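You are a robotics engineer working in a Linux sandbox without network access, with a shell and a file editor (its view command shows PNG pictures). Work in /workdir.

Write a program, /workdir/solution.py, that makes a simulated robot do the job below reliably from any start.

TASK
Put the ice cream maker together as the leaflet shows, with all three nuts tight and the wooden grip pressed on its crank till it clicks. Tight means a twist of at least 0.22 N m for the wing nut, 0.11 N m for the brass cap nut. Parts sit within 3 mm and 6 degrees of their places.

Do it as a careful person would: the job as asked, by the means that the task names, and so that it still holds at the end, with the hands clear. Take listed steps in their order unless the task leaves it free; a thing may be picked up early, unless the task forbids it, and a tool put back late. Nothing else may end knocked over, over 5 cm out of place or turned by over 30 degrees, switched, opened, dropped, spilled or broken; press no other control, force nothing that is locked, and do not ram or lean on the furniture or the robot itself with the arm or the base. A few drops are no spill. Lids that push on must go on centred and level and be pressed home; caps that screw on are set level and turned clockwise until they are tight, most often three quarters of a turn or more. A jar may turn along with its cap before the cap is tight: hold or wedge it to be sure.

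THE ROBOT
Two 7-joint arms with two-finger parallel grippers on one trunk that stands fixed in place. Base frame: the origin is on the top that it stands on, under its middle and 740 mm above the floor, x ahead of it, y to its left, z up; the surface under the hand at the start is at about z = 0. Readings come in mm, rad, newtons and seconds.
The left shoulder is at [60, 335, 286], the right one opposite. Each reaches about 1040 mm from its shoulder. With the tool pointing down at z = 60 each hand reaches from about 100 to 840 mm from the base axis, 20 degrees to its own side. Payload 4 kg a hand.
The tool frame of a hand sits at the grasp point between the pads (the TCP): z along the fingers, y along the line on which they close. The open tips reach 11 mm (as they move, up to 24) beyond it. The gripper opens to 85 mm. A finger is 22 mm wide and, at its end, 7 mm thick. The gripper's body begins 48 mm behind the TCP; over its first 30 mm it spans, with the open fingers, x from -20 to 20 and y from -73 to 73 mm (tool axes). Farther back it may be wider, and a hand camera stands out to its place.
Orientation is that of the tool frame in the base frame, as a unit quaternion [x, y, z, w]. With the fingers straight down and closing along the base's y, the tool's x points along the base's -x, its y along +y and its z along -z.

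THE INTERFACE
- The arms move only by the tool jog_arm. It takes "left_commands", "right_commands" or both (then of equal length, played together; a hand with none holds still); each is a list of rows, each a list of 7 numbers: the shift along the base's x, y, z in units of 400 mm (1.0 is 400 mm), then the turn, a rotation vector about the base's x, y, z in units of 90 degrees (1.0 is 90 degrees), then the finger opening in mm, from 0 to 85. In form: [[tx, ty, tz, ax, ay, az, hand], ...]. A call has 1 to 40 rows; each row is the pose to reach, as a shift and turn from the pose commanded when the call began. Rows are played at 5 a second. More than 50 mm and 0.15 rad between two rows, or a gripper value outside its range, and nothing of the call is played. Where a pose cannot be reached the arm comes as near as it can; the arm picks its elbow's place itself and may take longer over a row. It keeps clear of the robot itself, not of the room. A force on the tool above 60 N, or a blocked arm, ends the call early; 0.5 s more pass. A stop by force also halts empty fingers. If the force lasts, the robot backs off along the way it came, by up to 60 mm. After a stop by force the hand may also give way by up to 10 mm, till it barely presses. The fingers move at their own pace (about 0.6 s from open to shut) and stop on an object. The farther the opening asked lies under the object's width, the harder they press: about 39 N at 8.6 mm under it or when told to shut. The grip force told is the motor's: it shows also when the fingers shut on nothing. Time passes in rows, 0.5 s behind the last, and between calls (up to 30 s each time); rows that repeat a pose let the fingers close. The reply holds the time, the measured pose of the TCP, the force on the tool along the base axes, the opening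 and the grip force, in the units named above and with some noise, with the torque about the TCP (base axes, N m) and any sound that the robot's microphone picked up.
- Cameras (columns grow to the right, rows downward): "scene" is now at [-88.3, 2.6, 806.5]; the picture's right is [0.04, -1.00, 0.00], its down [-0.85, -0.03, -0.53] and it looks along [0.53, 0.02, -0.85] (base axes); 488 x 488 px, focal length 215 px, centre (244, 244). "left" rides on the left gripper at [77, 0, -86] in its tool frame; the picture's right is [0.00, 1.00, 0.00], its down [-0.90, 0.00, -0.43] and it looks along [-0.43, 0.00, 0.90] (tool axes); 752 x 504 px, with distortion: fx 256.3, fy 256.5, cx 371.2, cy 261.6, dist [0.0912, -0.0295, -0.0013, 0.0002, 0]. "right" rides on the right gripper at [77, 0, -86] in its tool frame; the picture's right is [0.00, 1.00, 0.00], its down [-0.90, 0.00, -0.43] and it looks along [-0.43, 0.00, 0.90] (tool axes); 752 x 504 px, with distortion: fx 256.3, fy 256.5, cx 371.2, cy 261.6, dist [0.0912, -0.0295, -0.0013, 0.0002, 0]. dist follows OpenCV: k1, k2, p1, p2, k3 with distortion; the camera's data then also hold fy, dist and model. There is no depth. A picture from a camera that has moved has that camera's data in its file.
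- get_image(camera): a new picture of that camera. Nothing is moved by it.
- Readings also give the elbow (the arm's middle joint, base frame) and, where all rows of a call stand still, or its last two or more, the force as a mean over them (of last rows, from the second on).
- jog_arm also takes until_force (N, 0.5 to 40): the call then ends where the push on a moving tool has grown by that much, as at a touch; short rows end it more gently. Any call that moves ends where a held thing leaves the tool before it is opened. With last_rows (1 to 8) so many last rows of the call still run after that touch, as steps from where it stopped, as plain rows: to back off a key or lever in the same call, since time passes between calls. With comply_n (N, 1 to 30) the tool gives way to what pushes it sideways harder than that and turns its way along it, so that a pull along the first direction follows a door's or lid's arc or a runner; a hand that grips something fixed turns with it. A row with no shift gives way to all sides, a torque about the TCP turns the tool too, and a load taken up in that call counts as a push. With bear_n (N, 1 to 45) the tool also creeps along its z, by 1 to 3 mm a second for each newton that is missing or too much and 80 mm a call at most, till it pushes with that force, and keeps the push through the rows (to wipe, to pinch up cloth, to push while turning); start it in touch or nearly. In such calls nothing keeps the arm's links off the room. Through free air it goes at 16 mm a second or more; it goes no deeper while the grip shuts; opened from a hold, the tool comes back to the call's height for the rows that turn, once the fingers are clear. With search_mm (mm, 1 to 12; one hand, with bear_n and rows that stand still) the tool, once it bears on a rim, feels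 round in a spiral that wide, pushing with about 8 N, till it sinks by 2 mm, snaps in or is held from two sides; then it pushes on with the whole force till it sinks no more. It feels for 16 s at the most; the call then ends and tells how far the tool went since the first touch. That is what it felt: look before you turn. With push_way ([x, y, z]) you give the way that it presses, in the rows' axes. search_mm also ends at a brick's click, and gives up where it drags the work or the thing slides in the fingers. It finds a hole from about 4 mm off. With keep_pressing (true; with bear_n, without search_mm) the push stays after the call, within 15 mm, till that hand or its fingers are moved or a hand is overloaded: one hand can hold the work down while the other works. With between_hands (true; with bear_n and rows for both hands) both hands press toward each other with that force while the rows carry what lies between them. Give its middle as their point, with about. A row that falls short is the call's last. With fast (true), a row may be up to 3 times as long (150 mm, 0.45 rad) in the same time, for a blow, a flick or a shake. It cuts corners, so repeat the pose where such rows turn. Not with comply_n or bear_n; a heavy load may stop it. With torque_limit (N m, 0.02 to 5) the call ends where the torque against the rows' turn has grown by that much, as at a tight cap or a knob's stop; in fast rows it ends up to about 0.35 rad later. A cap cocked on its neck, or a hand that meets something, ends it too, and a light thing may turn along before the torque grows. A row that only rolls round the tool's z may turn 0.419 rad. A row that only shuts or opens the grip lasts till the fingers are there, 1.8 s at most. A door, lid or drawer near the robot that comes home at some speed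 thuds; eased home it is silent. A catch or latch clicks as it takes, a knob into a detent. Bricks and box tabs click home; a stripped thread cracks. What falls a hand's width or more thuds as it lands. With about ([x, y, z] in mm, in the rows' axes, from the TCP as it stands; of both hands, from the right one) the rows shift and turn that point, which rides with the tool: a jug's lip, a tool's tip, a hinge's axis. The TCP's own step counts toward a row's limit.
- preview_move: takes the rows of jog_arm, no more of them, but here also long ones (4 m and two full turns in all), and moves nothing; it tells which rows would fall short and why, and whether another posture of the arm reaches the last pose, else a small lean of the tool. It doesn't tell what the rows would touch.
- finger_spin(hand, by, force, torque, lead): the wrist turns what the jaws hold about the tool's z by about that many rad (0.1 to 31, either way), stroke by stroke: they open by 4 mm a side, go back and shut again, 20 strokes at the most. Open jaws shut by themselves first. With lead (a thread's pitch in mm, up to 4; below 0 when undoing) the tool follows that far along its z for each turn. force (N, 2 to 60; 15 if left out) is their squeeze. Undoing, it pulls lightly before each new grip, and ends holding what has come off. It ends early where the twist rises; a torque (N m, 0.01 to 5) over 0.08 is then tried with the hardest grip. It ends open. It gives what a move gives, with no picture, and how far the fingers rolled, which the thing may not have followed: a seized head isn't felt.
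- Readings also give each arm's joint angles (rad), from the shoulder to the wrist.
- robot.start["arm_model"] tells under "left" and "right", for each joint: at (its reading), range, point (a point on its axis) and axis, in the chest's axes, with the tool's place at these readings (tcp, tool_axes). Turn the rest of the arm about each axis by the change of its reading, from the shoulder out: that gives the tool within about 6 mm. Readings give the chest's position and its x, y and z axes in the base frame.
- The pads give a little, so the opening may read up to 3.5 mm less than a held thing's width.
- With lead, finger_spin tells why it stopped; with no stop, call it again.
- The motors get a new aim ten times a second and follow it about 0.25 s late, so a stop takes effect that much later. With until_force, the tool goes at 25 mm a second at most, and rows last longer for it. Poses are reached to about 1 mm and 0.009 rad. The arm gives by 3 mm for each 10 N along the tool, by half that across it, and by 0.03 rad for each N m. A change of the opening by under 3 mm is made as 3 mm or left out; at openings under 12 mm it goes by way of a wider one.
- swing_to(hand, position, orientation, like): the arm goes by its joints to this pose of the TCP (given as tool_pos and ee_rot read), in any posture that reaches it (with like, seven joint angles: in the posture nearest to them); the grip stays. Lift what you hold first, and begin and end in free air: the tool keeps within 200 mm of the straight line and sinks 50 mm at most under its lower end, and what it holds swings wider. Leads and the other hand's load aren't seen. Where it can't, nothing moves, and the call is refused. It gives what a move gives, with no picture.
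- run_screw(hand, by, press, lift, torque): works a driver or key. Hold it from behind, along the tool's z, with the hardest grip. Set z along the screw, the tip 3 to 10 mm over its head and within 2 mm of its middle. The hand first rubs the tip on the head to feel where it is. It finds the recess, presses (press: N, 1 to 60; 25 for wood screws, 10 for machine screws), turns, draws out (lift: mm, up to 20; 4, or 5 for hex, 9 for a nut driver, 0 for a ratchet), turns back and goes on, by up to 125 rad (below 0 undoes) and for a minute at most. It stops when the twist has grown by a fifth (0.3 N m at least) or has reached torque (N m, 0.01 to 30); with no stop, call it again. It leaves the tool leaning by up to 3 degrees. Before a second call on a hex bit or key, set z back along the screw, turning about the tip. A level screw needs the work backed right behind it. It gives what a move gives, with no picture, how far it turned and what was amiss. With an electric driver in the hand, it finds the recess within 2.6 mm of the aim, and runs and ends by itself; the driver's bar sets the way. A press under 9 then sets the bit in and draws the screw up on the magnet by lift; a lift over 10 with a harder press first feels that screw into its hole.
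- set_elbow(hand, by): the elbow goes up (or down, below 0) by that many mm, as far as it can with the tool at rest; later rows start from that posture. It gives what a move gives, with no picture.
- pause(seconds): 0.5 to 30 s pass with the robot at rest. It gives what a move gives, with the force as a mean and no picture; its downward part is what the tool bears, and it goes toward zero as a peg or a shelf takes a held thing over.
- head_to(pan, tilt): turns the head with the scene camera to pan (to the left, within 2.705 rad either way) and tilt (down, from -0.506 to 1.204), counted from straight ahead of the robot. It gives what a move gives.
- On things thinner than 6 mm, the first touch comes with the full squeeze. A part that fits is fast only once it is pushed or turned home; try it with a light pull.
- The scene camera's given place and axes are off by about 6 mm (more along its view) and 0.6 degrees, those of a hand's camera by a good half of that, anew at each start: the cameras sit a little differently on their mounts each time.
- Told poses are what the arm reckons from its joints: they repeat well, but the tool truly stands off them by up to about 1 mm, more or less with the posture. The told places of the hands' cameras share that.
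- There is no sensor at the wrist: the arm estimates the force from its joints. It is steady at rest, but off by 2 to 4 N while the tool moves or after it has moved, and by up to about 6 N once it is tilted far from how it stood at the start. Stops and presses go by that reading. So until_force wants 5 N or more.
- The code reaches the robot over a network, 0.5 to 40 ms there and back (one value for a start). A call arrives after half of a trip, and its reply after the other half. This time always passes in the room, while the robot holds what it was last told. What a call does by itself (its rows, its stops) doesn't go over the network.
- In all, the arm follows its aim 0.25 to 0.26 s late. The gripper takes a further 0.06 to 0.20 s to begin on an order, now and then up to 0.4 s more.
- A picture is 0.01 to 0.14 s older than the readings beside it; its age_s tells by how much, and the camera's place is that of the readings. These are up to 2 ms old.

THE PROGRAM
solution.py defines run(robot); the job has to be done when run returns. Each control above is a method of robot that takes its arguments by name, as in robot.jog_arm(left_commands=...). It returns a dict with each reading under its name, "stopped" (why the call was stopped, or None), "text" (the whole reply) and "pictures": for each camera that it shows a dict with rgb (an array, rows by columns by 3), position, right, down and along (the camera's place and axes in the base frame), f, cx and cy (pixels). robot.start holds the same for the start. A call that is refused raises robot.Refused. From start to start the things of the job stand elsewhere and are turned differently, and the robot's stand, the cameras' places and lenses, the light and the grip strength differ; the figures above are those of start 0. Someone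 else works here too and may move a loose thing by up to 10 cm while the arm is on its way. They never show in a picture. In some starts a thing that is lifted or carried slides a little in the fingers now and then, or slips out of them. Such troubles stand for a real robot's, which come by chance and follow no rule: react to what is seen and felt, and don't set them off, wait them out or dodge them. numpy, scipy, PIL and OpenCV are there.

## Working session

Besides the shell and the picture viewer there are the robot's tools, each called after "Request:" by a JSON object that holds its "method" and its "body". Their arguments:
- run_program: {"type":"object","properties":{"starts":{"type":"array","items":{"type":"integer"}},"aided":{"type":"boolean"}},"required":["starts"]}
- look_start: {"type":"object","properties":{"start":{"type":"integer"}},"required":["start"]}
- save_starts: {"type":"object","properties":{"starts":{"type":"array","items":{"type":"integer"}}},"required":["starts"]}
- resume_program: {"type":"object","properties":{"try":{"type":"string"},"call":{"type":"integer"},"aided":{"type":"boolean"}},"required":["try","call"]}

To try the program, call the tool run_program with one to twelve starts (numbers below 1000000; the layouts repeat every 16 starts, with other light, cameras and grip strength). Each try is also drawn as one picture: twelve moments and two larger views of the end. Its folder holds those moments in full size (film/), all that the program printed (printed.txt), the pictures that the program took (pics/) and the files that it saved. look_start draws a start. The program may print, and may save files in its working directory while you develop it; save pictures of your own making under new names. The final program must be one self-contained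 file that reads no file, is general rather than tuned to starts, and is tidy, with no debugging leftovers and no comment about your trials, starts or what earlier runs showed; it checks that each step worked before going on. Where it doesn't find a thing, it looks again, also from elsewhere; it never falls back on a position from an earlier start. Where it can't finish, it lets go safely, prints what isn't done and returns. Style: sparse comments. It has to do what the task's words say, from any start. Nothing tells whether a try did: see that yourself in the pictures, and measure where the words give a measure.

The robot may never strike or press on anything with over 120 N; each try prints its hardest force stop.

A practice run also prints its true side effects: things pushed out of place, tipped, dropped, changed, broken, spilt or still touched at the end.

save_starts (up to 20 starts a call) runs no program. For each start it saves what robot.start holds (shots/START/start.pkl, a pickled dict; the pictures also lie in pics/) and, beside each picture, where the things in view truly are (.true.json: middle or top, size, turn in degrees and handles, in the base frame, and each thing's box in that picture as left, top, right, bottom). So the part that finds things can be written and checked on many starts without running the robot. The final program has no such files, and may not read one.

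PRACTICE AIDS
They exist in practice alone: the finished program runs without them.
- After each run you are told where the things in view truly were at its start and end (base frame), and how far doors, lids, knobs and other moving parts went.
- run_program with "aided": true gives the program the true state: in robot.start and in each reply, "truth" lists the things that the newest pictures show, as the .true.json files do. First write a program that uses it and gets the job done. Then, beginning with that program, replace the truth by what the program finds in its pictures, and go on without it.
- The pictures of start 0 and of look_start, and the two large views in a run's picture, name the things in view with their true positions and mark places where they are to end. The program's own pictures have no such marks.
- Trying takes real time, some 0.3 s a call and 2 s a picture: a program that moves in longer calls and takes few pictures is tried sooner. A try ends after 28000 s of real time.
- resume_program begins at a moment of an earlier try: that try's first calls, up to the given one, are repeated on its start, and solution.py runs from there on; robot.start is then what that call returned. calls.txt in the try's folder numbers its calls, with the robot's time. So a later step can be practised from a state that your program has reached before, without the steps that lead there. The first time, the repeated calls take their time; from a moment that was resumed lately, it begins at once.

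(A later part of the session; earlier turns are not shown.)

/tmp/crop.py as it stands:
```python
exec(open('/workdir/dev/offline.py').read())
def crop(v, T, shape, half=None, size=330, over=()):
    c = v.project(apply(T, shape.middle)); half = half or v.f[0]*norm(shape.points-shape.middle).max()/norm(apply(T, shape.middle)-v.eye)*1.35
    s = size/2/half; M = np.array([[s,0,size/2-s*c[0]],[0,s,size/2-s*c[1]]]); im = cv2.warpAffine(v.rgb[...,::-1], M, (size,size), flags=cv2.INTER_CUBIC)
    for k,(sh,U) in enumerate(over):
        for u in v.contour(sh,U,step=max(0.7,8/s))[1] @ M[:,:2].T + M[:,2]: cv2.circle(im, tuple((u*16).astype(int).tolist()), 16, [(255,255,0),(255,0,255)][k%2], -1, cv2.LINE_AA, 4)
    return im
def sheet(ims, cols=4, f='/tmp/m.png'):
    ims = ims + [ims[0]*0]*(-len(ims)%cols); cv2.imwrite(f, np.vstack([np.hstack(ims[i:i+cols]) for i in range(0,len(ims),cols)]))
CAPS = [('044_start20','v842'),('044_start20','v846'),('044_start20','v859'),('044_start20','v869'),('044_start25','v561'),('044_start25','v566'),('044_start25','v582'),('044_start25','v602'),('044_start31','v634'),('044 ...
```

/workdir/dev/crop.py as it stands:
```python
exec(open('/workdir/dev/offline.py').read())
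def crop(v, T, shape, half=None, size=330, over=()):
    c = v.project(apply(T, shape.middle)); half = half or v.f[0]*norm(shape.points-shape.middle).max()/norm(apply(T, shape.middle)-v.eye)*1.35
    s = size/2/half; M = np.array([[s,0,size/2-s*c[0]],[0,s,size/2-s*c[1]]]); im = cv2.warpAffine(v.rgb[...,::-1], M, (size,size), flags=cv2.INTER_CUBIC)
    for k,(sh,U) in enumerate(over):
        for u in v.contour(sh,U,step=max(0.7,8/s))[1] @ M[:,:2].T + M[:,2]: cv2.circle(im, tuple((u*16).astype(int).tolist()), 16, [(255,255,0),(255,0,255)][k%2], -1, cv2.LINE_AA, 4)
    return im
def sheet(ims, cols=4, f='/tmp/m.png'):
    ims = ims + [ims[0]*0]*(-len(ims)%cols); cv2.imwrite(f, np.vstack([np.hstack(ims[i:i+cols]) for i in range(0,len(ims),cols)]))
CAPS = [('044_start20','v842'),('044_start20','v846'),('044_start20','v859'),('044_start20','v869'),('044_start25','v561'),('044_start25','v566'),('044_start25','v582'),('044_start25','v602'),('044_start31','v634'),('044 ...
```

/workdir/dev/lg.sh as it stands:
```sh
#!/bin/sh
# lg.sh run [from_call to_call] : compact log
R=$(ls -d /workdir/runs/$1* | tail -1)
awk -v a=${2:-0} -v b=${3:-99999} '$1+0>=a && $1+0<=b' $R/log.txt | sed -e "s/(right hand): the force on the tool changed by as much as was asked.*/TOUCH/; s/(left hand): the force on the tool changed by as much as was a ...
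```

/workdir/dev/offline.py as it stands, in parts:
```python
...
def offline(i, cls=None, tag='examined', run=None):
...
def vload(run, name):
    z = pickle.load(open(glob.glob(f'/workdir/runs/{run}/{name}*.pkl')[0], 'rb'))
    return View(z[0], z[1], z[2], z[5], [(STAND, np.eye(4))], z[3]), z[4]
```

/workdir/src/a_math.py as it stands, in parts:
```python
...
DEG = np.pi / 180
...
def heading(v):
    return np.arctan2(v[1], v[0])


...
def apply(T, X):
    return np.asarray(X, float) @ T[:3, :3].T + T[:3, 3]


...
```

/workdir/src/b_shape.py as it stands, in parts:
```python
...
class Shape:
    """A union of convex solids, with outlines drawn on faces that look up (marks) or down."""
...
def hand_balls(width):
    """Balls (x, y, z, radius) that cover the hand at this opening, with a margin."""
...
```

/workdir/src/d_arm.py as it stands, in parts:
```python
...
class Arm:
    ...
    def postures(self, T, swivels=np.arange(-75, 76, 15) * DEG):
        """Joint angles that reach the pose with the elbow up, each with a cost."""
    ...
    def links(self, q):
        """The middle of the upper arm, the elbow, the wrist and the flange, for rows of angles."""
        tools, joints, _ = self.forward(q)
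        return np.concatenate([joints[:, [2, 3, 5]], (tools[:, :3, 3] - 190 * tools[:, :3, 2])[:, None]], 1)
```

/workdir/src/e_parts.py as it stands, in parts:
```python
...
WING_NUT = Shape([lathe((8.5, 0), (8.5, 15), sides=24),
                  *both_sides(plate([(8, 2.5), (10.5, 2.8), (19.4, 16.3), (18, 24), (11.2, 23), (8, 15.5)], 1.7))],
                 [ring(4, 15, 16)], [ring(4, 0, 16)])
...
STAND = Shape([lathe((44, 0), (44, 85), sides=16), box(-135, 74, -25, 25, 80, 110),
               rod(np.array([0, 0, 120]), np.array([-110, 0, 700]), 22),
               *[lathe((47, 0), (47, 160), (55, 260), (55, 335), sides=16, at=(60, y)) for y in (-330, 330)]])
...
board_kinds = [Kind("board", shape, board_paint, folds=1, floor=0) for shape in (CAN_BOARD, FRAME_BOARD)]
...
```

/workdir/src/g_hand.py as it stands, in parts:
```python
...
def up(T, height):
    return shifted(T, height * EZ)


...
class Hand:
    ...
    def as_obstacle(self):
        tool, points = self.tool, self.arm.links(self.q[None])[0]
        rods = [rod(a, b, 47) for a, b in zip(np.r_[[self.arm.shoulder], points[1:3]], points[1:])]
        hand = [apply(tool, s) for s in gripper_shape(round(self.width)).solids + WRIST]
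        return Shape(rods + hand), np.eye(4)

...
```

View /tmp/m.png

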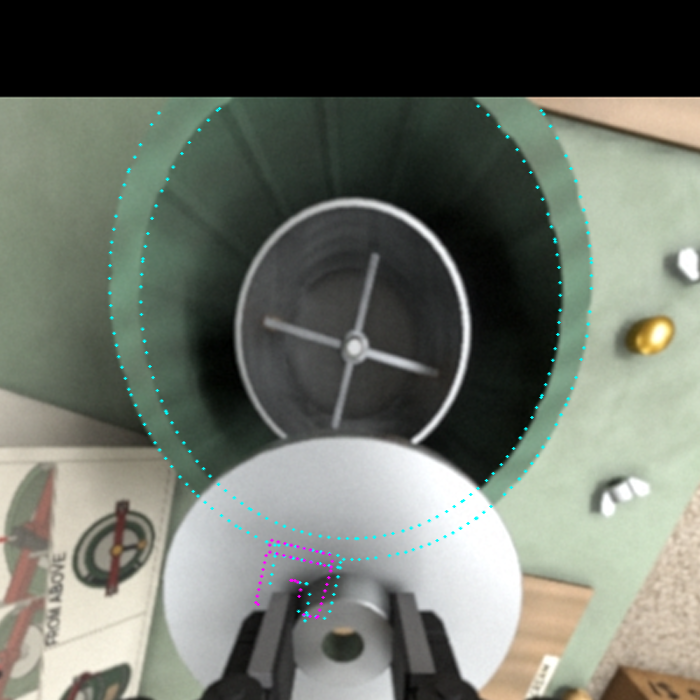

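```bash
cd /workdir && W=175 X='STATE|TRUTH|find_pail|study pail|finger_spin|locate frame' sh dev/lg.sh 056_start104 401 500; echo ...; W=175 X='STATE|TRUTH|find_pail|study pail|finger_spin|locate frame' sh dev/lg.sh 056_start104 601 880 | awk '!/until_force|uf7/ || ++n%4==0'
```

```text
401 933s ===== 6 tightening wing nut 2
407 947s study wing nut -> [1] [420.3 117.8 8.6] z[ 0.413 0.911 -0. ] yaw 155.6 like 0.82 
412 956s study wing nut -> [2] [420.8 117.8 8.5] z[0.399 0.917 0. ] yaw 156.5 like 0.83 0.47 
412 956s plan wing nut -> [5] left cost 5.6 lean 45/0 pinch [ 0. 0. 17.] w38 at [-6.5 0. 18.6] [215. 225. 8.] yaw -105.0 
422 978s jog_arm l uf8 [431.3, 140.8, 25.5] F [1.9, 1.1, 0.9] Mz -0.09 w 58.3 
426 981s check_hold -> . wing nut pinch at [-6.8 -0. 19. ] axis [-0.715 -0.012 -0.699] w 38.9 sup 0.83 
426 981s pick wing nut -> True 
427 984s SWING [-0.284, 0.545, -0.391, 1.656, -0.552, 1.321, 2.154] [0.41, 0.42, -0.0, 1.8, -0.1, 1.71, -0.13] [233. 220. 263.]
428 984s swing_to l {} [431.9, 140.9, 256.9] F [0.2, 0.0, 1.4] Mz -0.18 w 0.0 stopped (left hand): the held thing left the tool; the commanded pose is now the measured one {'h
428 984s !!!!! TROUBLE the left arm did not get there (stopped (left hand): the held thing left the tool; the commanded pose is now the measured one)
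431 986s check_hold TROUBLE the wing nut slipped out of the fingers
454 1060s SWING [0.761, -0.024, -0.302, 1.808, 0.131, 1.464, -2.243] [1.08, -0.03, 0.0, 1.82, 0.14, 1.47, -2.26] [220. 120. 335.]
462 1087s survey -> [7] (5.3s)
465 1098s study wing nut -> [1] [514.2 183.2 8.5] z[0.163 0.987 0. ] yaw 170.6 like 0.84 
468 1106s study wing nut -> [2] [513.7 183.2 8.6] z[ 0.185 0.983 -0. ] yaw 169.3 like 0.79 0.62 
468 1106s plan wing nut -> [5] left cost 5.6 lean 45/0 pinch [ 0. 0. 17.] w38 at [-6.5 0. 18.6] [215. 225. 8.] yaw -105.0 
476 1125s jog_arm l uf8 [518.6, 206.9, 26.4] F [0.1, 1.3, 1.0] Mz 0.04 w 58.3 
480 1129s check_hold -> . wing nut pinch at [-7.1 -0.1 18.1] axis [-0.698 -0.005 -0.716] w 38.9 sup 0.84 
480 1129s pick wing nut -> True 
485 1142s check_hold -> . wing nut pinch at [-7.3 0.1 18.1] axis [-0.738 -0.016 -0.675] w 38.9 sup 0.80 
487 1145s jog_arm l uf8 [233.0, 220.5, 42.2] F [1.4, -1.7, 1.9] Mz -0.11 w 38.9 
488 1148s jog_arm l uf6 [232.6, 220.2, 32.3] F [1.2, -1.2, 4.6] Mz -0.08 w 38.9 
496 1159s study wing nut -> [1] [214.3 224.8 8. ] yaw -105.3 like 0.75 
...
601 1447s ===== 7 putting the crank on
607 1456s study crank -> [1] [ 663.4 -116.4 8. ] yaw 135.0 like 0.83 
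612 1464s study crank -> [2] [ 663.1 -116.1 8. ] yaw 134.8 like 0.82 0.73 
612 1464s plan crank -> [5] right cost 0.9 lean 0/-0 pinch [0. 0. 7.] w22 at [ 0. 0. 19.6] final 
620 1487s jog_arm r uf8 [662.4, -115.6, 34.9] F [-1.0, 0.0, 0.2] Mz 0.21 w 42.4 
622 1490s jog_arm r {} [662.6, -115.3, 80.3] F [-0.4, -0.2, -0.3] Mz 0.12 w 0.0 row 5 (right hand): the held thing left the tool; the commanded pose is now the measured one 
624 1490s check_hold TROUBLE the crank slipped out of the fingers
624 1490s pick TROUBLE the crank slipped out of the fingers
624 1490s !!!!! TROUBLE the crank slipped out of the fingers
657 1570s survey -> [7] (4.4s)
660 1581s study crank -> [1] [ 665.1 -116.8 8. ] z[0. 0.001 1. ] yaw 134.3 like 0.86 
663 1589s study crank -> [2] [ 665. -116.7 8. ] yaw 134.3 like 0.86 0.57 
663 1589s plan crank -> [5] right cost 1.0 lean 0/0 pinch [0. 0. 7.] w22 at [ 0. 0. 19.6] final 
669 1598s jog_arm r uf8 [664.6, -117.1, 35.2] F [-1.1, -0.8, 1.0] Mz 0.2 w 42.0 
673 1602s check_hold -> . crank pinch at [-0.8 -0.1 20.4] axis [ 0.026 -0.001 -1. ] w 22.1 sup 0.90 
673 1602s pick crank -> True 
679 1620s check_hold -> . crank pinch at [-1. -0. 20.4] axis [-0.06 0. -0.998] w 22.1 sup 0.83 
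679 1620s pin_top -> . [383.1 -30.2 226.5] from [ 1.5 -1.2 0. ] eye [ -1.9 2. 145.4] 
687 1629s check_hold -> . crank pinch at [-1. 0. 20.4] axis [-0.073 0.001 -0.997] w 22.1 sup 0.83 
690 1633s jog_arm r uf7 [382.5, -32.1, 254.3] F [-1.2, -0.8, 0.9] Mz 0.0 w 22.1 row 7 TOUCH
699 1644s jog_arm r uf7 [382.1, -30.5, 247.6] F [-1.0, -1.0, 0.8] Mz 0.21 w 22.1 
699 1644s feed -> [383.8 -29. 204. ] yaw 43.4 held at [384. -28.8 220.3] z[-0.004 0.002 1. ] yaw 43.2 
704 1651s feed -> [383.8 -29. 204. ] yaw 43.4 held at [383.3 -28.4 204.1] z[0.001 0. 1. ] yaw 43.3 
709 1656s locate crank -> True [383.4 -28.6 204. ] z[0.095 0.089 0.991] yaw 43.1 sup 0.81 like 0.50 
710 1656s ===== 8 tightening the cap nut
716 1669s study cap nut -> [1] [533.5 147.8 0. ] yaw -0.6 like 0.81 
721 1681s study cap nut -> [2] [533.3 147.7 0. ] yaw -0.6 like 0.80 0.83 (1.7s)
721 1681s plan cap nut -> [5] left cost 0.0 lean 0/0 pinch [ 0. 0. 10.] w24 at [ 0. 0. 18.] final 
730 1722s jog_arm l uf8 [532.9, 147.0, 27.9] F [-0.6, 0.2, 1.4] Mz 0.06 w 44.4 
734 1726s check_hold -> . cap nut pinch at [ 0.4 0. 18.6] axis [ 0.062 0.003 -0.998] w 23.6 sup 0.84 
734 1726s pick cap nut -> True 
740 1742s check_hold -> . cap nut pinch at [ 2.6 -0.2 18.7] axis [ 0.065 0.005 -0.998] w 23.6 sup 0.85 
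740 1742s pin_top -> . [382.5 -28.7 226.5] from [ 0.5 -0.2 0. ] eye [ -0.9 -0.7 151.1] 
744 1750s jog_arm l uf7 [383.2, -25.2, 255.3] F [-1.9, -1.0, 1.2] Mz 0.05 w 23.6 row 12 TOUCH
747 1752s check_hold -> . cap nut pinch at [ 3.2 -0.2 18.7] axis [ 0.024 0.006 -1. ] w 23.6 sup 0.88 
758 1766s jog_arm l uf7 [382.7, -25.7, 254.6] F [1.5, -2.3, 2.0] Mz -0.02 w 23.6 row 12 TOUCH
767 1774s check_hold -> . cap nut pinch at [ 3.8 -0.1 18.7] axis [ 0.009 0.008 -1. ] w 23.6 sup 0.86 
770 1779s jog_arm l uf7 [383.3, -26.5, 254.8] F [-0.8, -0.2, 4.3] Mz -0.02 w 23.6 row 11 TOUCH
781 1793s jog_arm l uf7 [383.5, -27.0, 255.1] F [-3.8, -0.1, 0.8] Mz 0.08 w 23.6 row 11 TOUCH
784 1794s check_hold -> . cap nut pinch at [ 4.3 -0.1 18.8] axis [ 0.016 0.007 -1. ] w 23.6 sup 0.87 
795 1807s jog_arm l uf7 [386.2, -23.5, 259.6] F [-1.4, -1.5, 1.3] Mz -0.03 w 23.6 row 8 TOUCH
802 1813s check_hold -> . cap nut pinch at [ 4.4 -0.1 18.8] axis [ 0.013 0.007 -1. ] w 23.6 sup 0.90 
807 1819s jog_arm l uf7 [383.4, -22.6, 259.6] F [0.5, 0.5, 1.8] Mz -0.04 w 23.6 row 8 TOUCH
817 1831s jog_arm l uf7 [381.9, -24.5, 259.8] F [-1.1, 0.9, 1.9] Mz 0.08 w 23.6 row 7 TOUCH
820 1832s check_hold -> . cap nut pinch at [ 4.3 -0.1 18.8] axis [ 0.018 0.005 -1. ] w 23.6 sup 0.91 
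829 1846s jog_arm l uf7 [383.3, -26.6, 255.2] F [-0.2, 0.6, 2.2] Mz 0.05 w 23.6 row 13 TOUCH
836 1853s check_hold -> . cap nut pinch at [ 4.4 -0.1 18.8] axis [ 0.014 0.006 -1. ] w 23.6 sup 0.90 
841 1859s jog_arm l uf7 [385.1, -25.8, 258.5] F [-2.4, 0.4, 0.6] Mz 0.07 w 23.6 row 8 TOUCH
842 1860s feed TROUBLE the cap nut does not go in
842 1860s !!!!! TROUBLE the cap nut does not go in
845 1862s check_hold -> . cap nut pinch at [ 1.2 0.1 23.2] axis [ 0.063 -0.003 -0.998] w 23.6 sup 0.90 
851 1878s check_hold -> . cap nut pinch at [ 2.6 0. 23.3] axis [ 0.1 -0.003 -0.995] w 23.6 sup 0.89 
853 1882s jog_arm l uf8 [472.3, 220.8, 42.6] F [0.0, -1.0, 0.7] Mz 0.01 w 23.6 
854 1884s jog_arm l uf6 [473.1, 220.6, 35.6] F [-3.2, -0.1, 2.1] Mz -0.11 w 23.6 row 9 TOUCH
868 1919s study cap nut -> [1] [470.5 223.8 0. ] yaw -0.1 like 0.81 
871 1925s study cap nut -> [2] [470.5 224.2 0. ] z[0.001 0. 1. ] yaw -0.1 like 0.81 0.81 (1.9s)
871 1925s plan cap nut -> [5] left cost 0.1 lean 0/0 pinch [ 0. 0. 10.] w24 at [ 0. 0. 18.] final 
878 1936s jog_arm l uf8 [470.1, 224.1, 27.8] F [-0.7, 0.6, 0.4] Mz 0.03 w 44.9 
```

```bash
cd /workdir && for r in 056_start104 056_start108 044_start20; do echo == $r; grep -E "check_hold ->|plan .* ->|left the tool|slipped" runs/$r/log.txt | awk '/plan/{printf "\n%s %s %s: ", $1, $4, gensub(/.*(lean [-0-9\/]*).*w[0-9]* at (\[[^]]*\]).*/,"\\1 \\2",1); n=0; next} /left the tool/{printf " <<LEFT>>"; next} /slipped/{next} {if(n++<5) printf " %s", gensub(/.*pinch at (\[[^]]*\]) axis \[ *([-0-9.]*) .*/,"\\1 a\\2",1)}' | sed 's/  */ /g; s/\[ /[/g'; echo; done
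```

```text
== 056_start104

44 can lean 2/0 [0. 0. 12.8]: [0.9 0.8 13. ] a0.133 [0.4 1. 16.4] a0.104
79 dasher lean 15/-7 [0. 0. 12.9]: [-2.9 -0.4 5.8] a0.98 [-2.9 -0.7 5.8] a0.98
112 dasher lean 30/-0 [0. 0. 11.9]: [0.5 -0.2 11.5] a-0.859 [0.8 -0.3 11.7] a-0.859
161 lid lean 0/0 [0. 0. 17.6]: [-1.1 -0. 17.4] a0.018 [-0.9 -0.1 17.3] a0.021
206 frame lean 15/0 [0. 0. 14.5]: [-0.8 0. 14.5] a-0.252 [-0.7 -0. 14.5] a-0.254
243 wing lean 15/0 [0. 0. 18.6]: [-0.1 0.1 18.7] a0.969 [-0.2 0. 18.6] a0.969
274 wing lean 45/0 [6.5 0. 18.6]: [6.3 0. 18.3] a0.729 [6.3 0. 18.3] a0.719
311 wing lean 0/-0 [0. 0. 18.3]: [-1.2 0.1 18.4] a0.019 [-1.3 0.1 18.4] a0.019
412 wing lean 45/0 [-6.5 0. 18.6]: [-6.8 -0. 19. ] a-0.715 <<LEFT>> <<LEFT>>
468 wing lean 45/0 [-6.5 0. 18.6]: [-7.1 -0.1 18.1] a-0.698 [-7.3 0.1 18.1] a-0.738
501 wing lean 0/0 [0. 0. 18.3]: [0.4 -0. 18.8] a0.01 [0.3 0. 18.8] a0.017
612 crank lean 0/-0 [0. 0. 19.6]: <<LEFT>>
663 crank lean 0/0 [0. 0. 19.6]: [-0.8 -0.1 20.4] a0.026 [-1. -0. 20.4] a-0.06 [-1. 0. 20.4] a-0.073
721 cap lean 0/0 [0. 0. 18.]: [0.4 0. 18.6] a0.062 [2.6 -0.2 18.7] a0.065 [3.2 -0.2 18.7] a0.024 [3.8 -0.1 18.7] a0.009 [4.3 -0.1 18.8] a0.016
871 cap lean 0/0 [0. 0. 18.]: [0.6 -0. 17.8] a0.061 [0.6 -0. 17.8] a0.072
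958 grip lean 10/-0 [-3.5 0. 18.7]: [-3.5 0.1 22.1] a-0.865 [-3.3 0.2 22.1] a-0.865
992 grip lean 40/0 [-0. 0. 17.3]: [-1.3 0. 18.2] a0.696 [-1. 0. 18.2] a0.667
1021 grip lean 0/-0 [0. 0. 17.3]: [-1.1 -0. 17.9] a-0.013 [-1.2 -0. 17.8] a-0.006
== 056_start108

44 can lean 0/0 [0. 0. 12.8]: [-0.8 -0.9 13.1] a0.003 [-0.5 -1. 13.2] a0.005
80 dasher lean 41/-18 [-0. -0. 11.9]: [1.2 -0. 12.2] a-0.859 [0.8 0. 15.6] a-0.816
129 lid lean 0/0 [0. 0. 17.6]: [-0.6 -0.1 17.3] a0.013 [-0.6 -0.1 17.3] a0.01
175 frame lean 0/-0 [0. 0. 14.5]: [1. 0.4 14.2] a0.048 [0.3 0.1 18.3] a0.006
218 wing lean 45/0 [-6.5 0. 18.6]: [-6. -0.2 18.8] a-0.704 [-6.3 0.1 18.8] a-0.681
253 wing lean 0/0 [0. 0. 18.3]: [0. -0. 19.1] a0.003 [0.8 0.1 19.1] a0.012
367 wing lean 30/0 [3.5 0. 18.6]: 
387 wing lean 45/0 [6.5 0. 18.6]: 
407 wing lean 45/0 [6.5 0. 18.6]: 
426 wing lean 45/0 [6.5 0. 18.6]: 
445 wing lean 43/-1 [-6.5 0. 18.6]: [-5.8 0.1 19.1] a-0.718 [-1.8 0.2 15.4] a-0.624 [-1.8 0.2 15.4] a-0.612 [-3.3 0.2 18.5] a-0.686
497 wing lean 0/0 [0. 0. 18.3]: [-0.3 0.1 18.5] a0.008 [1.7 0.1 18.5] a0.006 [1.9 0.1 18.5] a-0.006 [1.9 0.2 18.5] a-0.014 [1.9 0.2 18.5] a-0.018
648 wing lean 0/-0 [0. 0. 18.3]: [-0.1 -0. 18.1] a0.003 [1. -0.1 18.1] a0.003
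756 crank lean 0/-0 [0. 0. 19.6]: <<LEFT>>
808 crank lean 0/0 [0. 0. 19.6]: [-0. -0. 19.4] a-0.001 [-0.2 -0.1 19.4] a-0.078
847 cap lean 0/-0 [0. 0. 18.]: [0.7 0. 17.7] a0.058 [0.6 0. 17.7] a0.064
930 grip lean 13/1 [-0. 0. 17.3]: [-0.2 -0. 17.2] a0.897 [-0.2 0. 17.1] a0.892
960 grip lean 0/0 [0. 0. 17.3]: [-0.2 -0. 18.1] a-0.009 [-0.3 0. 18.1] a-0.019
== 044_start20

43 can lean 0/-0 [-0. 0. 12.8]: [-0.2 -0.6 12.8] a0. [-0.3 -0.6 19.8] a0.
84 dasher lean 36/9 [-0. 0. 11.9]: 
100 dasher lean 36/9 [-0. 0. 11.9]: 
116 dasher lean 36/9 [-0. 0. 11.9]: 
132 dasher lean 35/-6 [0. 0. 11.9]: [-0.1 -0. 12.3] a-0.864 [0.5 0.2 12.4] a-0.863
195 lid lean 8/0 [-0. 0. 17.6]: [-0.6 -0.2 17.8] a-0.128 <<LEFT>> <<LEFT>>
247 lid lean 8/-0 [-0. 0. 17.6]: [-1.5 0. 17.5] a-0.122 [-1.4 -0.3 17.4] a-0.123
288 frame lean 6/-0 [-0. 0. 14.5]: [-0.5 -0. 15.2] a0.147 [-0.5 -0.1 15.2] a0.165 [-3.2 0. 23.7] a0.17 [-3.2 0. 23.8] a0.179 [-3.2 0. 23.8] a0.183
434 frame lean 6/-0 [0. 0. 14.5]: [-1.5 -0.1 14.9] a-0.098 [-1.4 0.1 14.9] a-0.094
475 wing lean 45/-0 [-6.5 0. 18.6]: [-8.3 -0.2 19.3] a-0.711 [-8.8 -0.5 19.3] a-0.675
510 wing lean 0/0 [0. 0. 18.3]: [-0.8 0. 18.6] a0.006 [-0.2 -0.1 18.6] a0.01
612 wing lean 45/0 [-6.5 0. 18.6]: [-6.8 -0.2 19.5] a-0.722 [-7. -0.2 19.5] a-0.709
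645 wing lean 0/0 [0. 0. 18.3]: [-0. -0. 18.6] a0.009 [-0. -0. 18.6] a0.005
751 crank lean 0/-0 [0. 0. 19.6]: [-0.4 -0. 19.2] a0.025 [-0.3 0. 19.2] a0.058
794 cap lean 0/-0 [0. 0. 18.]: <<LEFT>>
846 cap lean 9/7 [0. 0. 18.]: 
859 cap lean 12/7 [-3.5 -0. 18. ]: [1.4 0.2 8.5] a0.652 [1.4 0.3 8.4] a0.652 [1.5 0.3 8.4] a0.649 [1.6 0.3 8.4] a0.645 [1.5 0.3 8.4] a0.643
```

```bash
cd /workdir && W=185 X='STATE|TRUTH|find_pail|study pail|finger_spin|locate frame' sh dev/lg.sh 056_start108 425 830 | awk '!/until_force|uf7/ || ++n%4==0' | head -90
```

```text
426 1034s study wing nut -> [2] [ 547. -276.5 16.5] z[ 0.099 -0.995 0. ] yaw 5.7 like 0.81 0.70 
426 1034s plan wing nut -> [5] right cost 10.7 lean 45/0 pinch [ 0. 0. 17.] w38 at [ 6.5 0. 18.6] [200. 135. 8.] yaw 75.0 
433 1045s jog_arm r uf8 [550.7, -304.9, 39.3] F [1.8, -0.2, -0.2] Mz -0.15 w 58.1 row 10 TOUCH
434 1046s pick wing nut -> False 
440 1060s study wing nut -> [1] [ 548.2 -276.1 16.5] z[ 0.056 -0.998 0. ] yaw 3.2 like 0.86 
445 1071s study wing nut -> [2] [ 547.4 -276.5 16.5] z[ 0.087 -0.996 0.034] yaw 5.0 like 0.83 0.76 (1.5s)
445 1071s plan wing nut -> [5] right cost 8.2 lean 43/-1 pinch [ 0. 0. 17.] w38 at [-6.5 0. 18.6] [200. 135. 8.] yaw 75.0 
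453 1090s jog_arm r uf8 [550.1, -300.4, 35.6] F [1.8, 0.2, -0.4] Mz 0.13 w 50.0 
457 1094s check_hold -> . wing nut pinch at [-5.8 0.1 19.1] axis [-0.718 0.009 -0.696] w 38.9 sup 0.90 
457 1094s pick wing nut -> True 
464 1110s check_hold -> . wing nut pinch at [-1.8 0.2 15.4] axis [-0.624 0.011 -0.781] w 38.3 sup 0.81 
465 1112s jog_arm r {} [187.6, 140.5, 81.9] F [0.0, -0.8, 1.0] Mz -0.19 w 38.3 {'right hand out of reach, approached as far as the arm can': 'row 3 (row 3: the arm would meet the other 
466 1113s jog_arm r {} [187.6, 140.6, 82.2] F [0.1, -0.8, 0.9] Mz -0.22 w 38.3 {'right hand out of reach, approached as far as the arm can': 'row 1 (row 1: the arm would meet the other 
467 1113s jog_arm r {} [187.6, 140.5, 82.1] F [0.0, -0.8, 1.0] Mz -0.21 w 38.3 {'right hand out of reach, approached as far as the arm can': 'row 1 (row 1: the arm would meet the other 
467 1113s !!!!! TROUBLE the right hand did not get there (out of reach)
470 1116s check_hold -> . wing nut pinch at [-1.8 0.2 15.4] axis [-0.612 0.018 -0.79 ] w 38.3 sup 0.70 
473 1119s check_hold -> . wing nut pinch at [-3.3 0.2 18.5] axis [-0.686 0.032 -0.727] w 38.3 sup 0.81 
475 1123s jog_arm r uf8 [185.5, 138.7, 46.1] F [1.3, -1.0, 1.4] Mz -0.2 w 38.3 
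476 1126s jog_arm r uf6 [185.7, 138.6, 38.5] F [1.0, -0.9, 2.4] Mz -0.18 w 38.3 row 9 TOUCH
492 1162s study wing nut -> [1] [202.4 131.1 8. ] yaw 73.7 like 0.83 
497 1173s study wing nut -> [2] [202.1 130.4 8. ] yaw 74.4 like 0.82 0.72 
497 1173s plan wing nut -> [5] right cost 0.2 lean 0/0 pinch [0. 0. 9.] w17 at [ 0. 0. 18.3] final 
505 1194s jog_arm r uf8 [202.0, 130.5, 35.6] F [0.6, -1.0, 1.6] Mz -0.09 w 37.3 
509 1198s check_hold -> . wing nut pinch at [-0.3 0.1 18.5] axis [ 0.008 0.002 -1. ] w 16.5 sup 0.86 
509 1198s pick wing nut -> True 
515 1220s check_hold -> . wing nut pinch at [ 1.7 0.1 18.5] axis [ 0.006 -0.002 -1. ] w 16.5 sup 0.82 
515 1220s pin_top -> . [ 281.1 -140.6 207. ] from [ 0.2 -0.8 0. ] eye [ -0.6 3.1 148. ] 
522 1228s check_hold -> . wing nut pinch at [ 1.9 0.1 18.5] axis [-0.006 0. -1. ] w 16.5 sup 0.85 
525 1232s jog_arm r uf7 [282.4, -139.4, 236.5] F [0.7, 0.0, 1.8] Mz -0.3 w 16.5 row 7 TOUCH
534 1243s jog_arm r uf7 [282.8, -137.7, 237.5] F [0.1, -0.4, 3.1] Mz -0.2 w 16.5 row 6 TOUCH
537 1245s check_hold -> . wing nut pinch at [ 1.9 0.2 18.5] axis [-0.014 -0.002 -1. ] w 16.5 sup 0.82 
546 1255s jog_arm r uf7 [280.5, -138.2, 237.6] F [-0.5, -0.8, 1.9] Mz -0.34 w 16.5 row 6 TOUCH
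555 1263s check_hold -> . wing nut pinch at [ 1.9 0.2 18.5] axis [-0.018 -0.002 -1. ] w 16.5 sup 0.77 
558 1267s jog_arm r uf7 [283.6, -139.2, 237.6] F [-0.8, -0.2, 2.1] Mz -0.3 w 16.5 row 6 TOUCH
570 1280s jog_arm r uf7 [281.8, -137.4, 237.6] F [-0.4, -0.5, 2.6] Mz -0.12 w 16.5 row 5 TOUCH
573 1281s check_hold -> . wing nut pinch at [ 1.9 0.2 18.6] axis [-0.018 -0.004 -1. ] w 16.5 sup 0.79 
584 1293s jog_arm r uf7 [279.8, -138.4, 237.4] F [0.7, -0.5, 2.5] Mz -0.3 w 16.5 row 6 TOUCH
593 1302s check_hold -> . wing nut pinch at [ 1.9 0.1 18.6] axis [-0.045 -0.005 -0.999] w 16.5 sup 0.80 
596 1306s jog_arm r uf7 [279.2, -141.9, 231.0] F [-0.6, -0.4, 1.9] Mz -0.16 w 16.5 row 11 TOUCH
607 1319s jog_arm r uf7 [281.8, -142.3, 237.5] F [-0.1, -0.8, 0.9] Mz -0.16 w 16.5 row 7 TOUCH
610 1320s check_hold -> . wing nut pinch at [ 2. 0.1 18.6] axis [-0.052 -0.009 -0.999] w 16.5 sup 0.78 
615 1326s feed TROUBLE the wing nut does not go in
615 1326s !!!!! TROUBLE the wing nut does not go in
618 1328s check_hold -> . wing nut pinch at [ 2. 0.1 18.6] axis [-0.059 -0.012 -0.998] w 16.5 sup 0.77 
624 1347s check_hold -> . wing nut pinch at [ 2.1 0.1 18.6] axis [-0.057 -0.012 -0.998] w 16.5 sup 0.84 
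626 1351s jog_arm r uf8 [201.1, 134.3, 45.1] F [0.2, -0.8, 0.5] Mz -0.02 w 16.5 
627 1353s jog_arm r uf6 [200.2, 135.3, 38.9] F [0.5, -1.4, 1.7] Mz -0.17 w 16.5 row 8 TOUCH
643 1390s study wing nut -> [1] [202.3 134.9 8. ] yaw -0.3 like 0.84 
648 1400s study wing nut -> [2] [202.2 134.7 8. ] z[0. 0.001 1. ] yaw -1.2 like 0.84 0.68 
648 1400s plan wing nut -> [5] right cost 0.2 lean 0/-0 pinch [0. 0. 9.] w17 at [ 0. 0. 18.3] final 
656 1419s jog_arm r uf8 [201.8, 134.9, 35.2] F [-0.1, -1.0, 1.8] Mz -0.08 w 37.5 
660 1422s check_hold -> . wing nut pinch at [-0.1 -0. 18.1] axis [ 0.003 -0. -1. ] w 16.5 sup 0.84 
660 1422s pick wing nut -> True 
666 1430s check_hold -> . wing nut pinch at [ 1. -0.1 18.1] axis [ 0.003 0.004 -1. ] w 16.5 sup 0.86 
666 1430s pin_top -> . [ 279.2 -140.4 207. ] from [ 0.2 -0.2 0. ] eye [ 0.1 0.7 146.9] 
672 1440s jog_arm r uf7 [279.8, -140.7, 229.0] F [0.3, -1.8, 3.4] Mz -0.05 w 16.5 row 12 TOUCH
672 1440s feed -> [ 279.2 -140.4 200.6] yaw 10.4 held at [ 278.7 -140.9 201.9] z[0.003 0.002 1. ] yaw 10.3 
676 1444s locate wing nut -> True [ 279.3 -140.4 200.6] yaw 10.4 sup 0.87 like 0.84 
680 1447s locate wing nut -> True [ 279. -140.6 200.6] yaw 10.4 sup 0.82 like 0.79 
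682 1451s jog_arm r uf8 [279.0, -140.4, 227.3] F [0.5, -0.9, 2.8] Mz -0.07 w 45.9 
741 1672s screw wing nut -> None 
745 1676s locate wing nut -> True [ 277.6 -139.1 193. ] yaw -26.9 sup 0.79 like 0.77 
746 1676s ===== 7 putting the crank on
752 1688s study crank -> [1] [ 592. -187.8 8. ] yaw 134.9 like 0.86 
756 1695s study crank -> [2] [ 591.9 -187.5 8. ] yaw 135.0 like 0.85 0.33 
756 1695s plan crank -> [5] right cost 0.8 lean 0/-0 pinch [0. 0. 7.] w22 at [ 0. 0. 19.6] final 
764 1716s jog_arm r uf8 [591.7, -186.8, 34.7] F [0.9, 0.2, 2.7] Mz 0.14 w 42.4 
766 1718s jog_arm r {} [592.2, -186.4, 80.2] F [1.1, -0.6, 1.0] Mz -0.3 w 0.0 row 5 (right hand): the held thing left the tool; the commanded pose is now the measured one 
768 1719s check_hold TROUBLE the crank slipped out of the fingers
768 1719s pick TROUBLE the crank slipped out of the fingers
768 1719s !!!!! TROUBLE the crank slipped out of the fingers
792 1788s SWING [0.745, -0.028, -0.316, 1.81, 0.129, 1.461, -2.238] [1.08, -0.03, 0.0, 1.82, 0.14, 1.47, -2.26] [220. 120. 335.]
800 1815s survey -> [7] (4.1s)
804 1827s study crank -> [1] [ 593.6 -184.7 8. ] z[0.001 0.001 1. ] yaw 140.3 like 0.86 
808 1836s study crank -> [2] [ 592.8 -183.8 8. ] z[0.001 0. 1. ] yaw 140.5 like 0.85 0.25 
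808 1836s plan crank -> [5] right cost 1.6 lean 0/0 pinch [0. 0. 7.] w22 at [ 0. 0. 19.6] final 
814 1845s jog_arm r uf8 [593.1, -184.9, 34.4] F [1.8, -0.2, 1.7] Mz -0.12 w 41.6 
818 1849s check_hold -> . crank pinch at [-0. -0. 19.4] axis [-0.001 -0.002 -1. ] w 21.9 sup 0.86 
818 1849s pick crank -> True 
824 1857s check_hold -> . crank pinch at [-0.2 -0.1 19.4] axis [-0.078 -0.003 -0.997] w 21.9 sup 0.85 
824 1857s pin_top -> . [362.5 -70.3 226.5] from [ 0.5 -0.5 0. ] eye [ -0.4 1. 139.2] 
828 1864s feed -> [362.5 -70.3 204. ] yaw 129.3 held at [362.4 -70.3 220.3] z[-0. 0.002 1. ] yaw 129.3 
```

```bash
cd /workdir && grep -h "out of reach, appr" runs/0*/log.txt | sed 's/.*can.: //' | sed 's/row [0-9]*//g; s/[0-9.]\+/N/g' | sort | uniq -c | sort -rn | head; grep -h "out of reach, appr" runs/056_start108/log.txt | head -1 | cut -c100-500; cat > /tmp/d.py <<'EOF'
exec(open('/workdir/dev/offline.py').read())
def dist(X,shape):
    return min(np.min((X@p[:,:3].T+p[:,3]).max(1)) for p in shape.planes)
for run,i,n,side,dz in (('056_start108',108,'v470',1,-15),('056_start103',103,'v134',0,-15)):
    c=offline(i,Job,'s1','/workdir/runs/'+run); h=c.hands[side]
    v,Ts=vload(run,n); T=up(v.tool,dz); print(run,T[:3,3],'z',T[:3,2],'x',T[:3,0])
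    Q,cost=h.arm.postures(T)
    other=h.other.as_obstacle()[0]
    B=apply(T,hand_balls(38)[:,:3])
    print(' hand to stand %.0f other %.0f'%(dist(B,STAND),dist(B,other)))
    for q in Q[:4]:
        P=h.arm.links(q[None])[0]; X=np.concatenate([np.linspace(a,b,15) for a,b in zip(P[:-1],P[1:])])
        print(' ',q,'wrist',P[2],'axis to stand %.0f other %.0f'%(dist(X,STAND),dist(X,other)), [round(dist(X,Shape([s]))) for s in STAND.solids])
EOF
python3 /tmp/d.py
```

```text
     36 " (: the arm would meet the robot's body; short by N mm and N rad)"}
      5 ' (: joint N, N at its end (N is at the shoulder); short by N mm and N rad)'}
      3 ' (: the arm would meet the other arm; short by N mm and N rad)'}
out of reach, approached as far as the arm can': 'row 3 (row 3: the arm would meet the other arm; short by 3.0 mm and 0.105 rad)'}
056_start108 [188.24 140.18  81.64] z [ 0.6  -0.28 -0.75] x [-0.67  0.33 -0.66]
 hand to stand 23 other 53
  [1.67 0.93 0.   1.43 0.64 1.27 0.67] wrist [  3.39 226.33 314.45] axis to stand 61 other 62 [160, 168, 80, 112, 61]
  [ 1.5   0.96 -0.32  1.42  0.85  1.4   0.52] wrist [  3.38 226.36 314.43] axis to stand 61 other 62 [160, 168, 125, 118, 61]
  [1.85 0.94 0.32 1.44 0.4  1.17 0.85] wrist [  3.4  226.3  314.47] axis to stand 24 other 62 [160, 168, 24, 116, 61]
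  [ 1.35  1.04 -0.62  1.41  1.03  1.56  0.41] wrist [  3.36 226.37 314.41] axis to stand 61 other 62 [160, 168, 146, 126, 61]
056_start103 [219.97 -34.09 393.06] z [ 0.86  0.   -0.5 ] x [-0.5  -0.   -0.86]
 hand to stand 58 other 221
  [1.85 0.24 0.   1.81 0.98 1.56 1.02] wrist [-47.46 -35.17 548.85] axis to stand 23 other 289 [404, 379, 23, 236, 155]
  [ 1.3   0.33 -0.73  1.79  1.1   1.75  0.9 ] wrist [-47.46 -35.17 548.86] axis to stand 25 other 289 [400, 375, 25, 236, 150]
  [-0.76 -0.32 -2.39  1.79  0.86  1.34  1.19] wrist [-47.4  -35.1  548.89] axis to stand 14 other 290 [401, 376, 14, 236, 151]
  [-0.5  -0.46 -1.95  1.78  0.67  1.19  1.37] wrist [-47.41 -35.1  548.89] axis to stand 5 other 289 [390, 365, 5, 236, 140]
```

```bash
cd /workdir && W=185 X='STATE|TRUTH|find_pail|study pail|finger_spin|locate frame' sh dev/lg.sh 056_start108 356 425;  cat > /tmp/c.py <<'EOF'
exec(open('/workdir/dev/crop.py').read())
ims=[]
for f in sorted(glob.glob('/workdir/runs/056_start108/v[34][0-9][0-9]_wingnut.pkl'))[:8]:
    v,Ts=vload('056_start108',os.path.basename(f)[:-4])
    ims.append(crop(v,Ts[0],WING_NUT,half=90,size=280,over=[(WING_NUT,Ts[0])]))
sheet(ims,4)
EOF
python3 /tmp/c.py
```

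```text
356 893s ===== 6 tightening wing nut 2
362 908s study wing nut -> [1] [ 546.7 -276.5 16.6] z[ 0.073 -0.997 -0. ] yaw 4.2 like 0.86 
367 918s study wing nut -> [2] [ 546.8 -276.6 16.6] z[ 0.073 -0.997 -0. ] yaw 4.2 like 0.85 0.76 
367 918s plan wing nut -> [5] right cost 6.5 lean 30/0 pinch [ 0. 0. 17.] w38 at [ 3.5 0. 18.6] [200. 135. 8.] yaw 90.0 
376 934s jog_arm r uf8 [550.5, -301.5, 40.5] F [-0.6, -0.6, 0.9] Mz -0.32 w 50.0 row 10 TOUCH
377 935s pick wing nut -> False 
382 947s study wing nut -> [1] [ 547.8 -276. 16.5] z[ 0.079 -0.997 0. ] yaw 4.5 like 0.83 
387 958s study wing nut -> [2] [ 546.8 -276.4 16.5] z[ 0.102 -0.995 0. ] yaw 5.8 like 0.80 0.74 
387 958s plan wing nut -> [5] right cost 7.3 lean 45/0 pinch [ 0. 0. 17.] w38 at [ 6.5 0. 18.6] [200. 135. 8.] yaw 75.0 
395 970s jog_arm r uf8 [551.3, -303.9, 39.1] F [0.4, 1.3, 0.6] Mz -0.15 w 58.1 row 10 TOUCH
396 972s pick wing nut -> False 
402 985s study wing nut -> [1] [ 547.8 -276. 16.5] z[ 0.079 -0.997 0. ] yaw 4.5 like 0.84 
407 996s study wing nut -> [2] [ 547. -276.3 16.5] z[ 0.099 -0.995 0. ] yaw 5.7 like 0.82 0.75 
407 996s plan wing nut -> [5] right cost 9.0 lean 45/0 pinch [ 0. 0. 17.] w38 at [ 6.5 0. 18.6] [200. 135. 8.] yaw 75.0 
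414 1008s jog_arm r uf8 [551.3, -303.1, 38.9] F [1.7, -0.6, -0.6] Mz -0.17 w 58.1 row 11 TOUCH
415 1009s pick wing nut -> False 
421 1023s study wing nut -> [1] [ 548.3 -276.1 16.5] z[ 0.053 -0.999 0. ] yaw 3.1 like 0.86 
```

View /tmp/m.png

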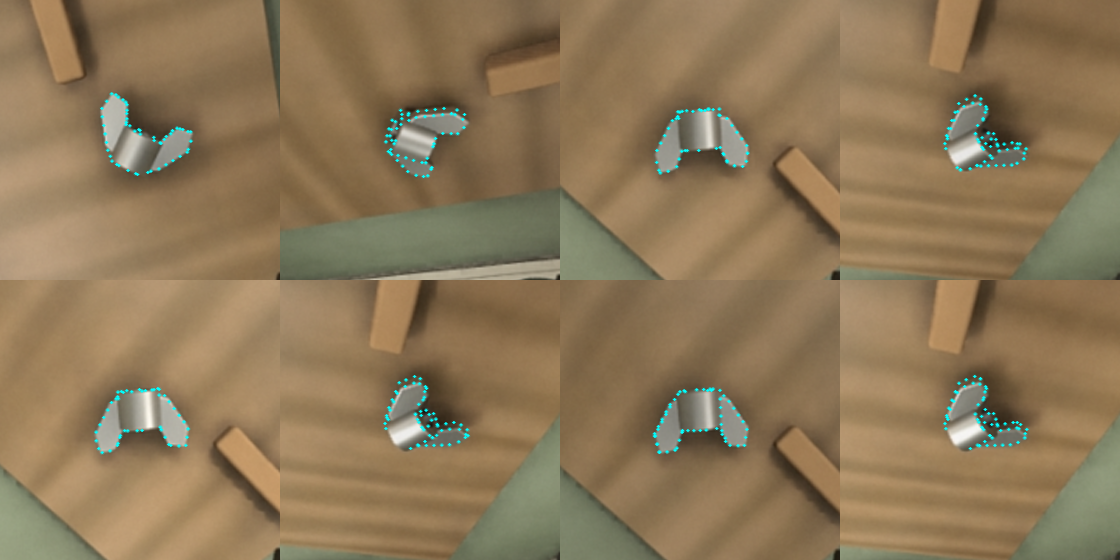

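```bash
cd /workdir && cat > /tmp/c.py <<'EOF'
exec(open('/workdir/dev/crop.py').read())
c=offline(108,Job,'s5','/workdir/runs/056_start108')
for b in c.boards: print(b.kind is board_kinds[1], b.T[:3,3], heading(b.T[:3,0])/DEG)
ims=[]
for n in ('v362','v367'):
    v,Ts=vload('056_start108',n)
    ims.append(crop(v,Ts[0],WING_NUT,half=230,size=520,over=[(b.kind.shape,b.T) for b in c.boards]))
sheet(ims,2)
EOF
python3 /tmp/c.py
```

```text
False [218.92 185.34  -0.64] 137.86251350354155
True [ 590.45 -202.44   -0.28] 134.7543829479547
```

View /tmp/m.png

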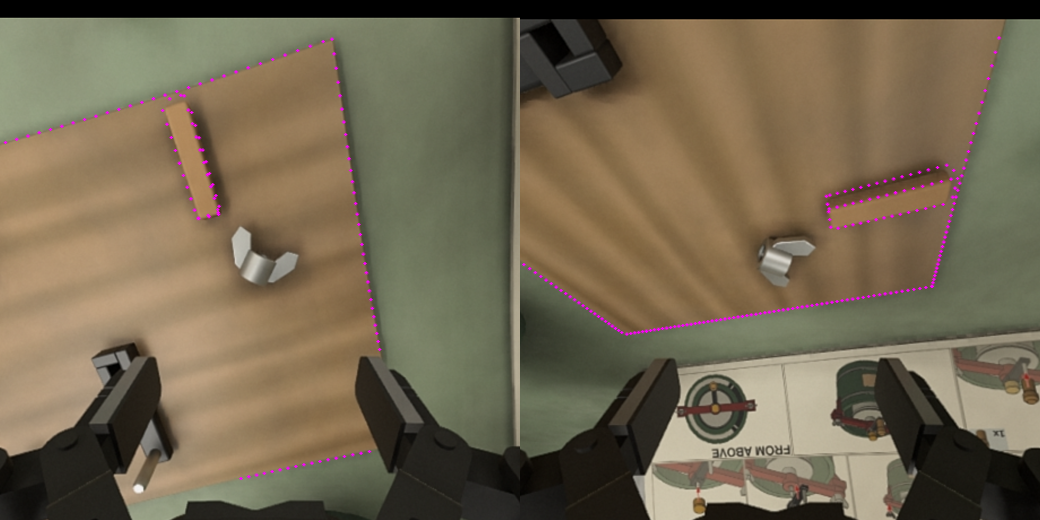

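```bash
cd /workdir && for r in 101 102 104 108; do echo == $r; grep -E "finger_spin.*twist|screw " runs/056_start$r/log.txt | sed -E "s/.*finger_spin (.) .*'by': ([^,]*),.*\} (\[[^]]*\]) F (\[[^]]*\]) Mz ([-0-9.]*) w ([0-9.]*).*rolled': ([-0-9.]*).*/\1 \3 F\4 Mz \5 rolled \7/; s/^ *[0-9]* *[0-9]*s screw.*/--/" | tr '\n' ';' | sed 's/--;/\n/g'; done
```

```text
== 101
r [468.1, -100.8, 220.1] F[-1.4, -1.2, 1.1] Mz -0.03 rolled 0.367;r [468.2, -101.9, 220.3] F[0.5, 0.7, 0.6] Mz -0.01 rolled 0.663;r [467.8, -101.8, 219.9] F[-0.2, -0.7, -0.6] Mz -0.11 rolled 0.401;
r [319.5, 61.2, 219.9] F[-1.3, 0.1, 0.5] Mz 0.02 rolled 0.681;r [319.7, 60.5, 220.0] F[2.8, -1.8, -0.9] Mz 0.34 rolled 0.017;
r [395.9, -18.0, 243.6] F[-1.2, 1.4, 0.2] Mz 0.01 rolled 9.791;
r [396.6, -19.3, 243.3] F[-0.8, -0.3, 0.3] Mz 0.1 rolled 0.035;r [395.6, -18.7, 243.0] F[-0.5, -0.1, -1.0] Mz 0.01 rolled 0.157;
== 102
r [459.7, -106.7, 220.6] F[1.8, 2.2, -3.2] Mz 0.11 rolled 1.344;r [457.4, -106.3, 220.6] F[1.5, 0.0, -2.3] Mz 0.01 rolled 0.035;
r [314.1, 61.2, 219.2] F[2.1, 2.1, -1.1] Mz 0.05 rolled 2.269;r [314.1, 60.4, 219.9] F[3.1, 1.3, 0.1] Mz 0.08 rolled 1.012;r [315.3, 61.5, 220.3] F[2.5, 0.2, -2.8] Mz 0.15 rolled 0.035;
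r [386.3, -21.5, 244.9] F[0.4, 0.5, -0.5] Mz 0.03 rolled 3.543;
r [385.2, -22.2, 244.6] F[1.1, 1.6, -1.4] Mz 0.06 rolled 0.052;r [385.2, -22.6, 244.1] F[1.2, 1.4, -1.8] Mz 0.09 rolled 0.401;r [385.0, -22.5, 245.1] F[-0.2, 0.6, -3.0] Mz 0.11 rolled 0.035;
== 104
r [460.4, -106.8, 219.9] F[-0.9, -0.1, -0.3] Mz -0.03 rolled 1.257;r [460.4, -106.2, 219.9] F[-1.7, -0.9, 0.9] Mz 0.08 rolled 0.017;
r [306.3, 51.7, 219.7] F[0.1, -1.0, 0.2] Mz 0.03 rolled 1.344;r [306.6, 52.2, 219.5] F[-1.5, -0.3, 1.2] Mz -0.03 rolled 0.035;
r [383.7, -25.8, 242.8] F[-0.8, -0.5, 0.1] Mz 0.01 rolled 2.461;
r [381.6, -27.3, 242.6] F[-1.0, -0.7, -0.1] Mz -0.02 rolled 0.035;r [381.6, -26.7, 242.1] F[-0.4, -1.0, 0.5] Mz 0.06 rolled 0.593;r [381.5, -27.4, 243.1] F[-0.5, -1.3, -0.3] Mz 0.06 rolled 0.14;
== 108
r [446.4, 5.9, 220.7] F[0.9, -0.6, 1.0] Mz -0.21 rolled 2.234;r [447.6, 5.3, 220.4] F[-0.2, 0.3, 1.6] Mz -0.3 rolled 1.449;r [445.6, 4.4, 221.3] F[0.2, -0.8, 0.6] Mz -0.17 rolled 0.017;
r [278.2, -140.4, 219.3] F[0.3, 0.7, 1.7] Mz -0.27 rolled 0.367;r [278.3, -140.3, 219.2] F[-0.4, -1.0, 2.5] Mz -0.25 rolled 0.035;
r [359.5, -67.4, 244.0] F[1.3, -0.1, 1.4] Mz -0.32 rolled 2.862;
r [361.6, -68.4, 243.5] F[0.3, -0.3, 2.6] Mz -0.15 rolled 0.192;r [361.5, -68.5, 244.6] F[0.8, 0.2, 2.4] Mz -0.36 rolled 0.035;
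```

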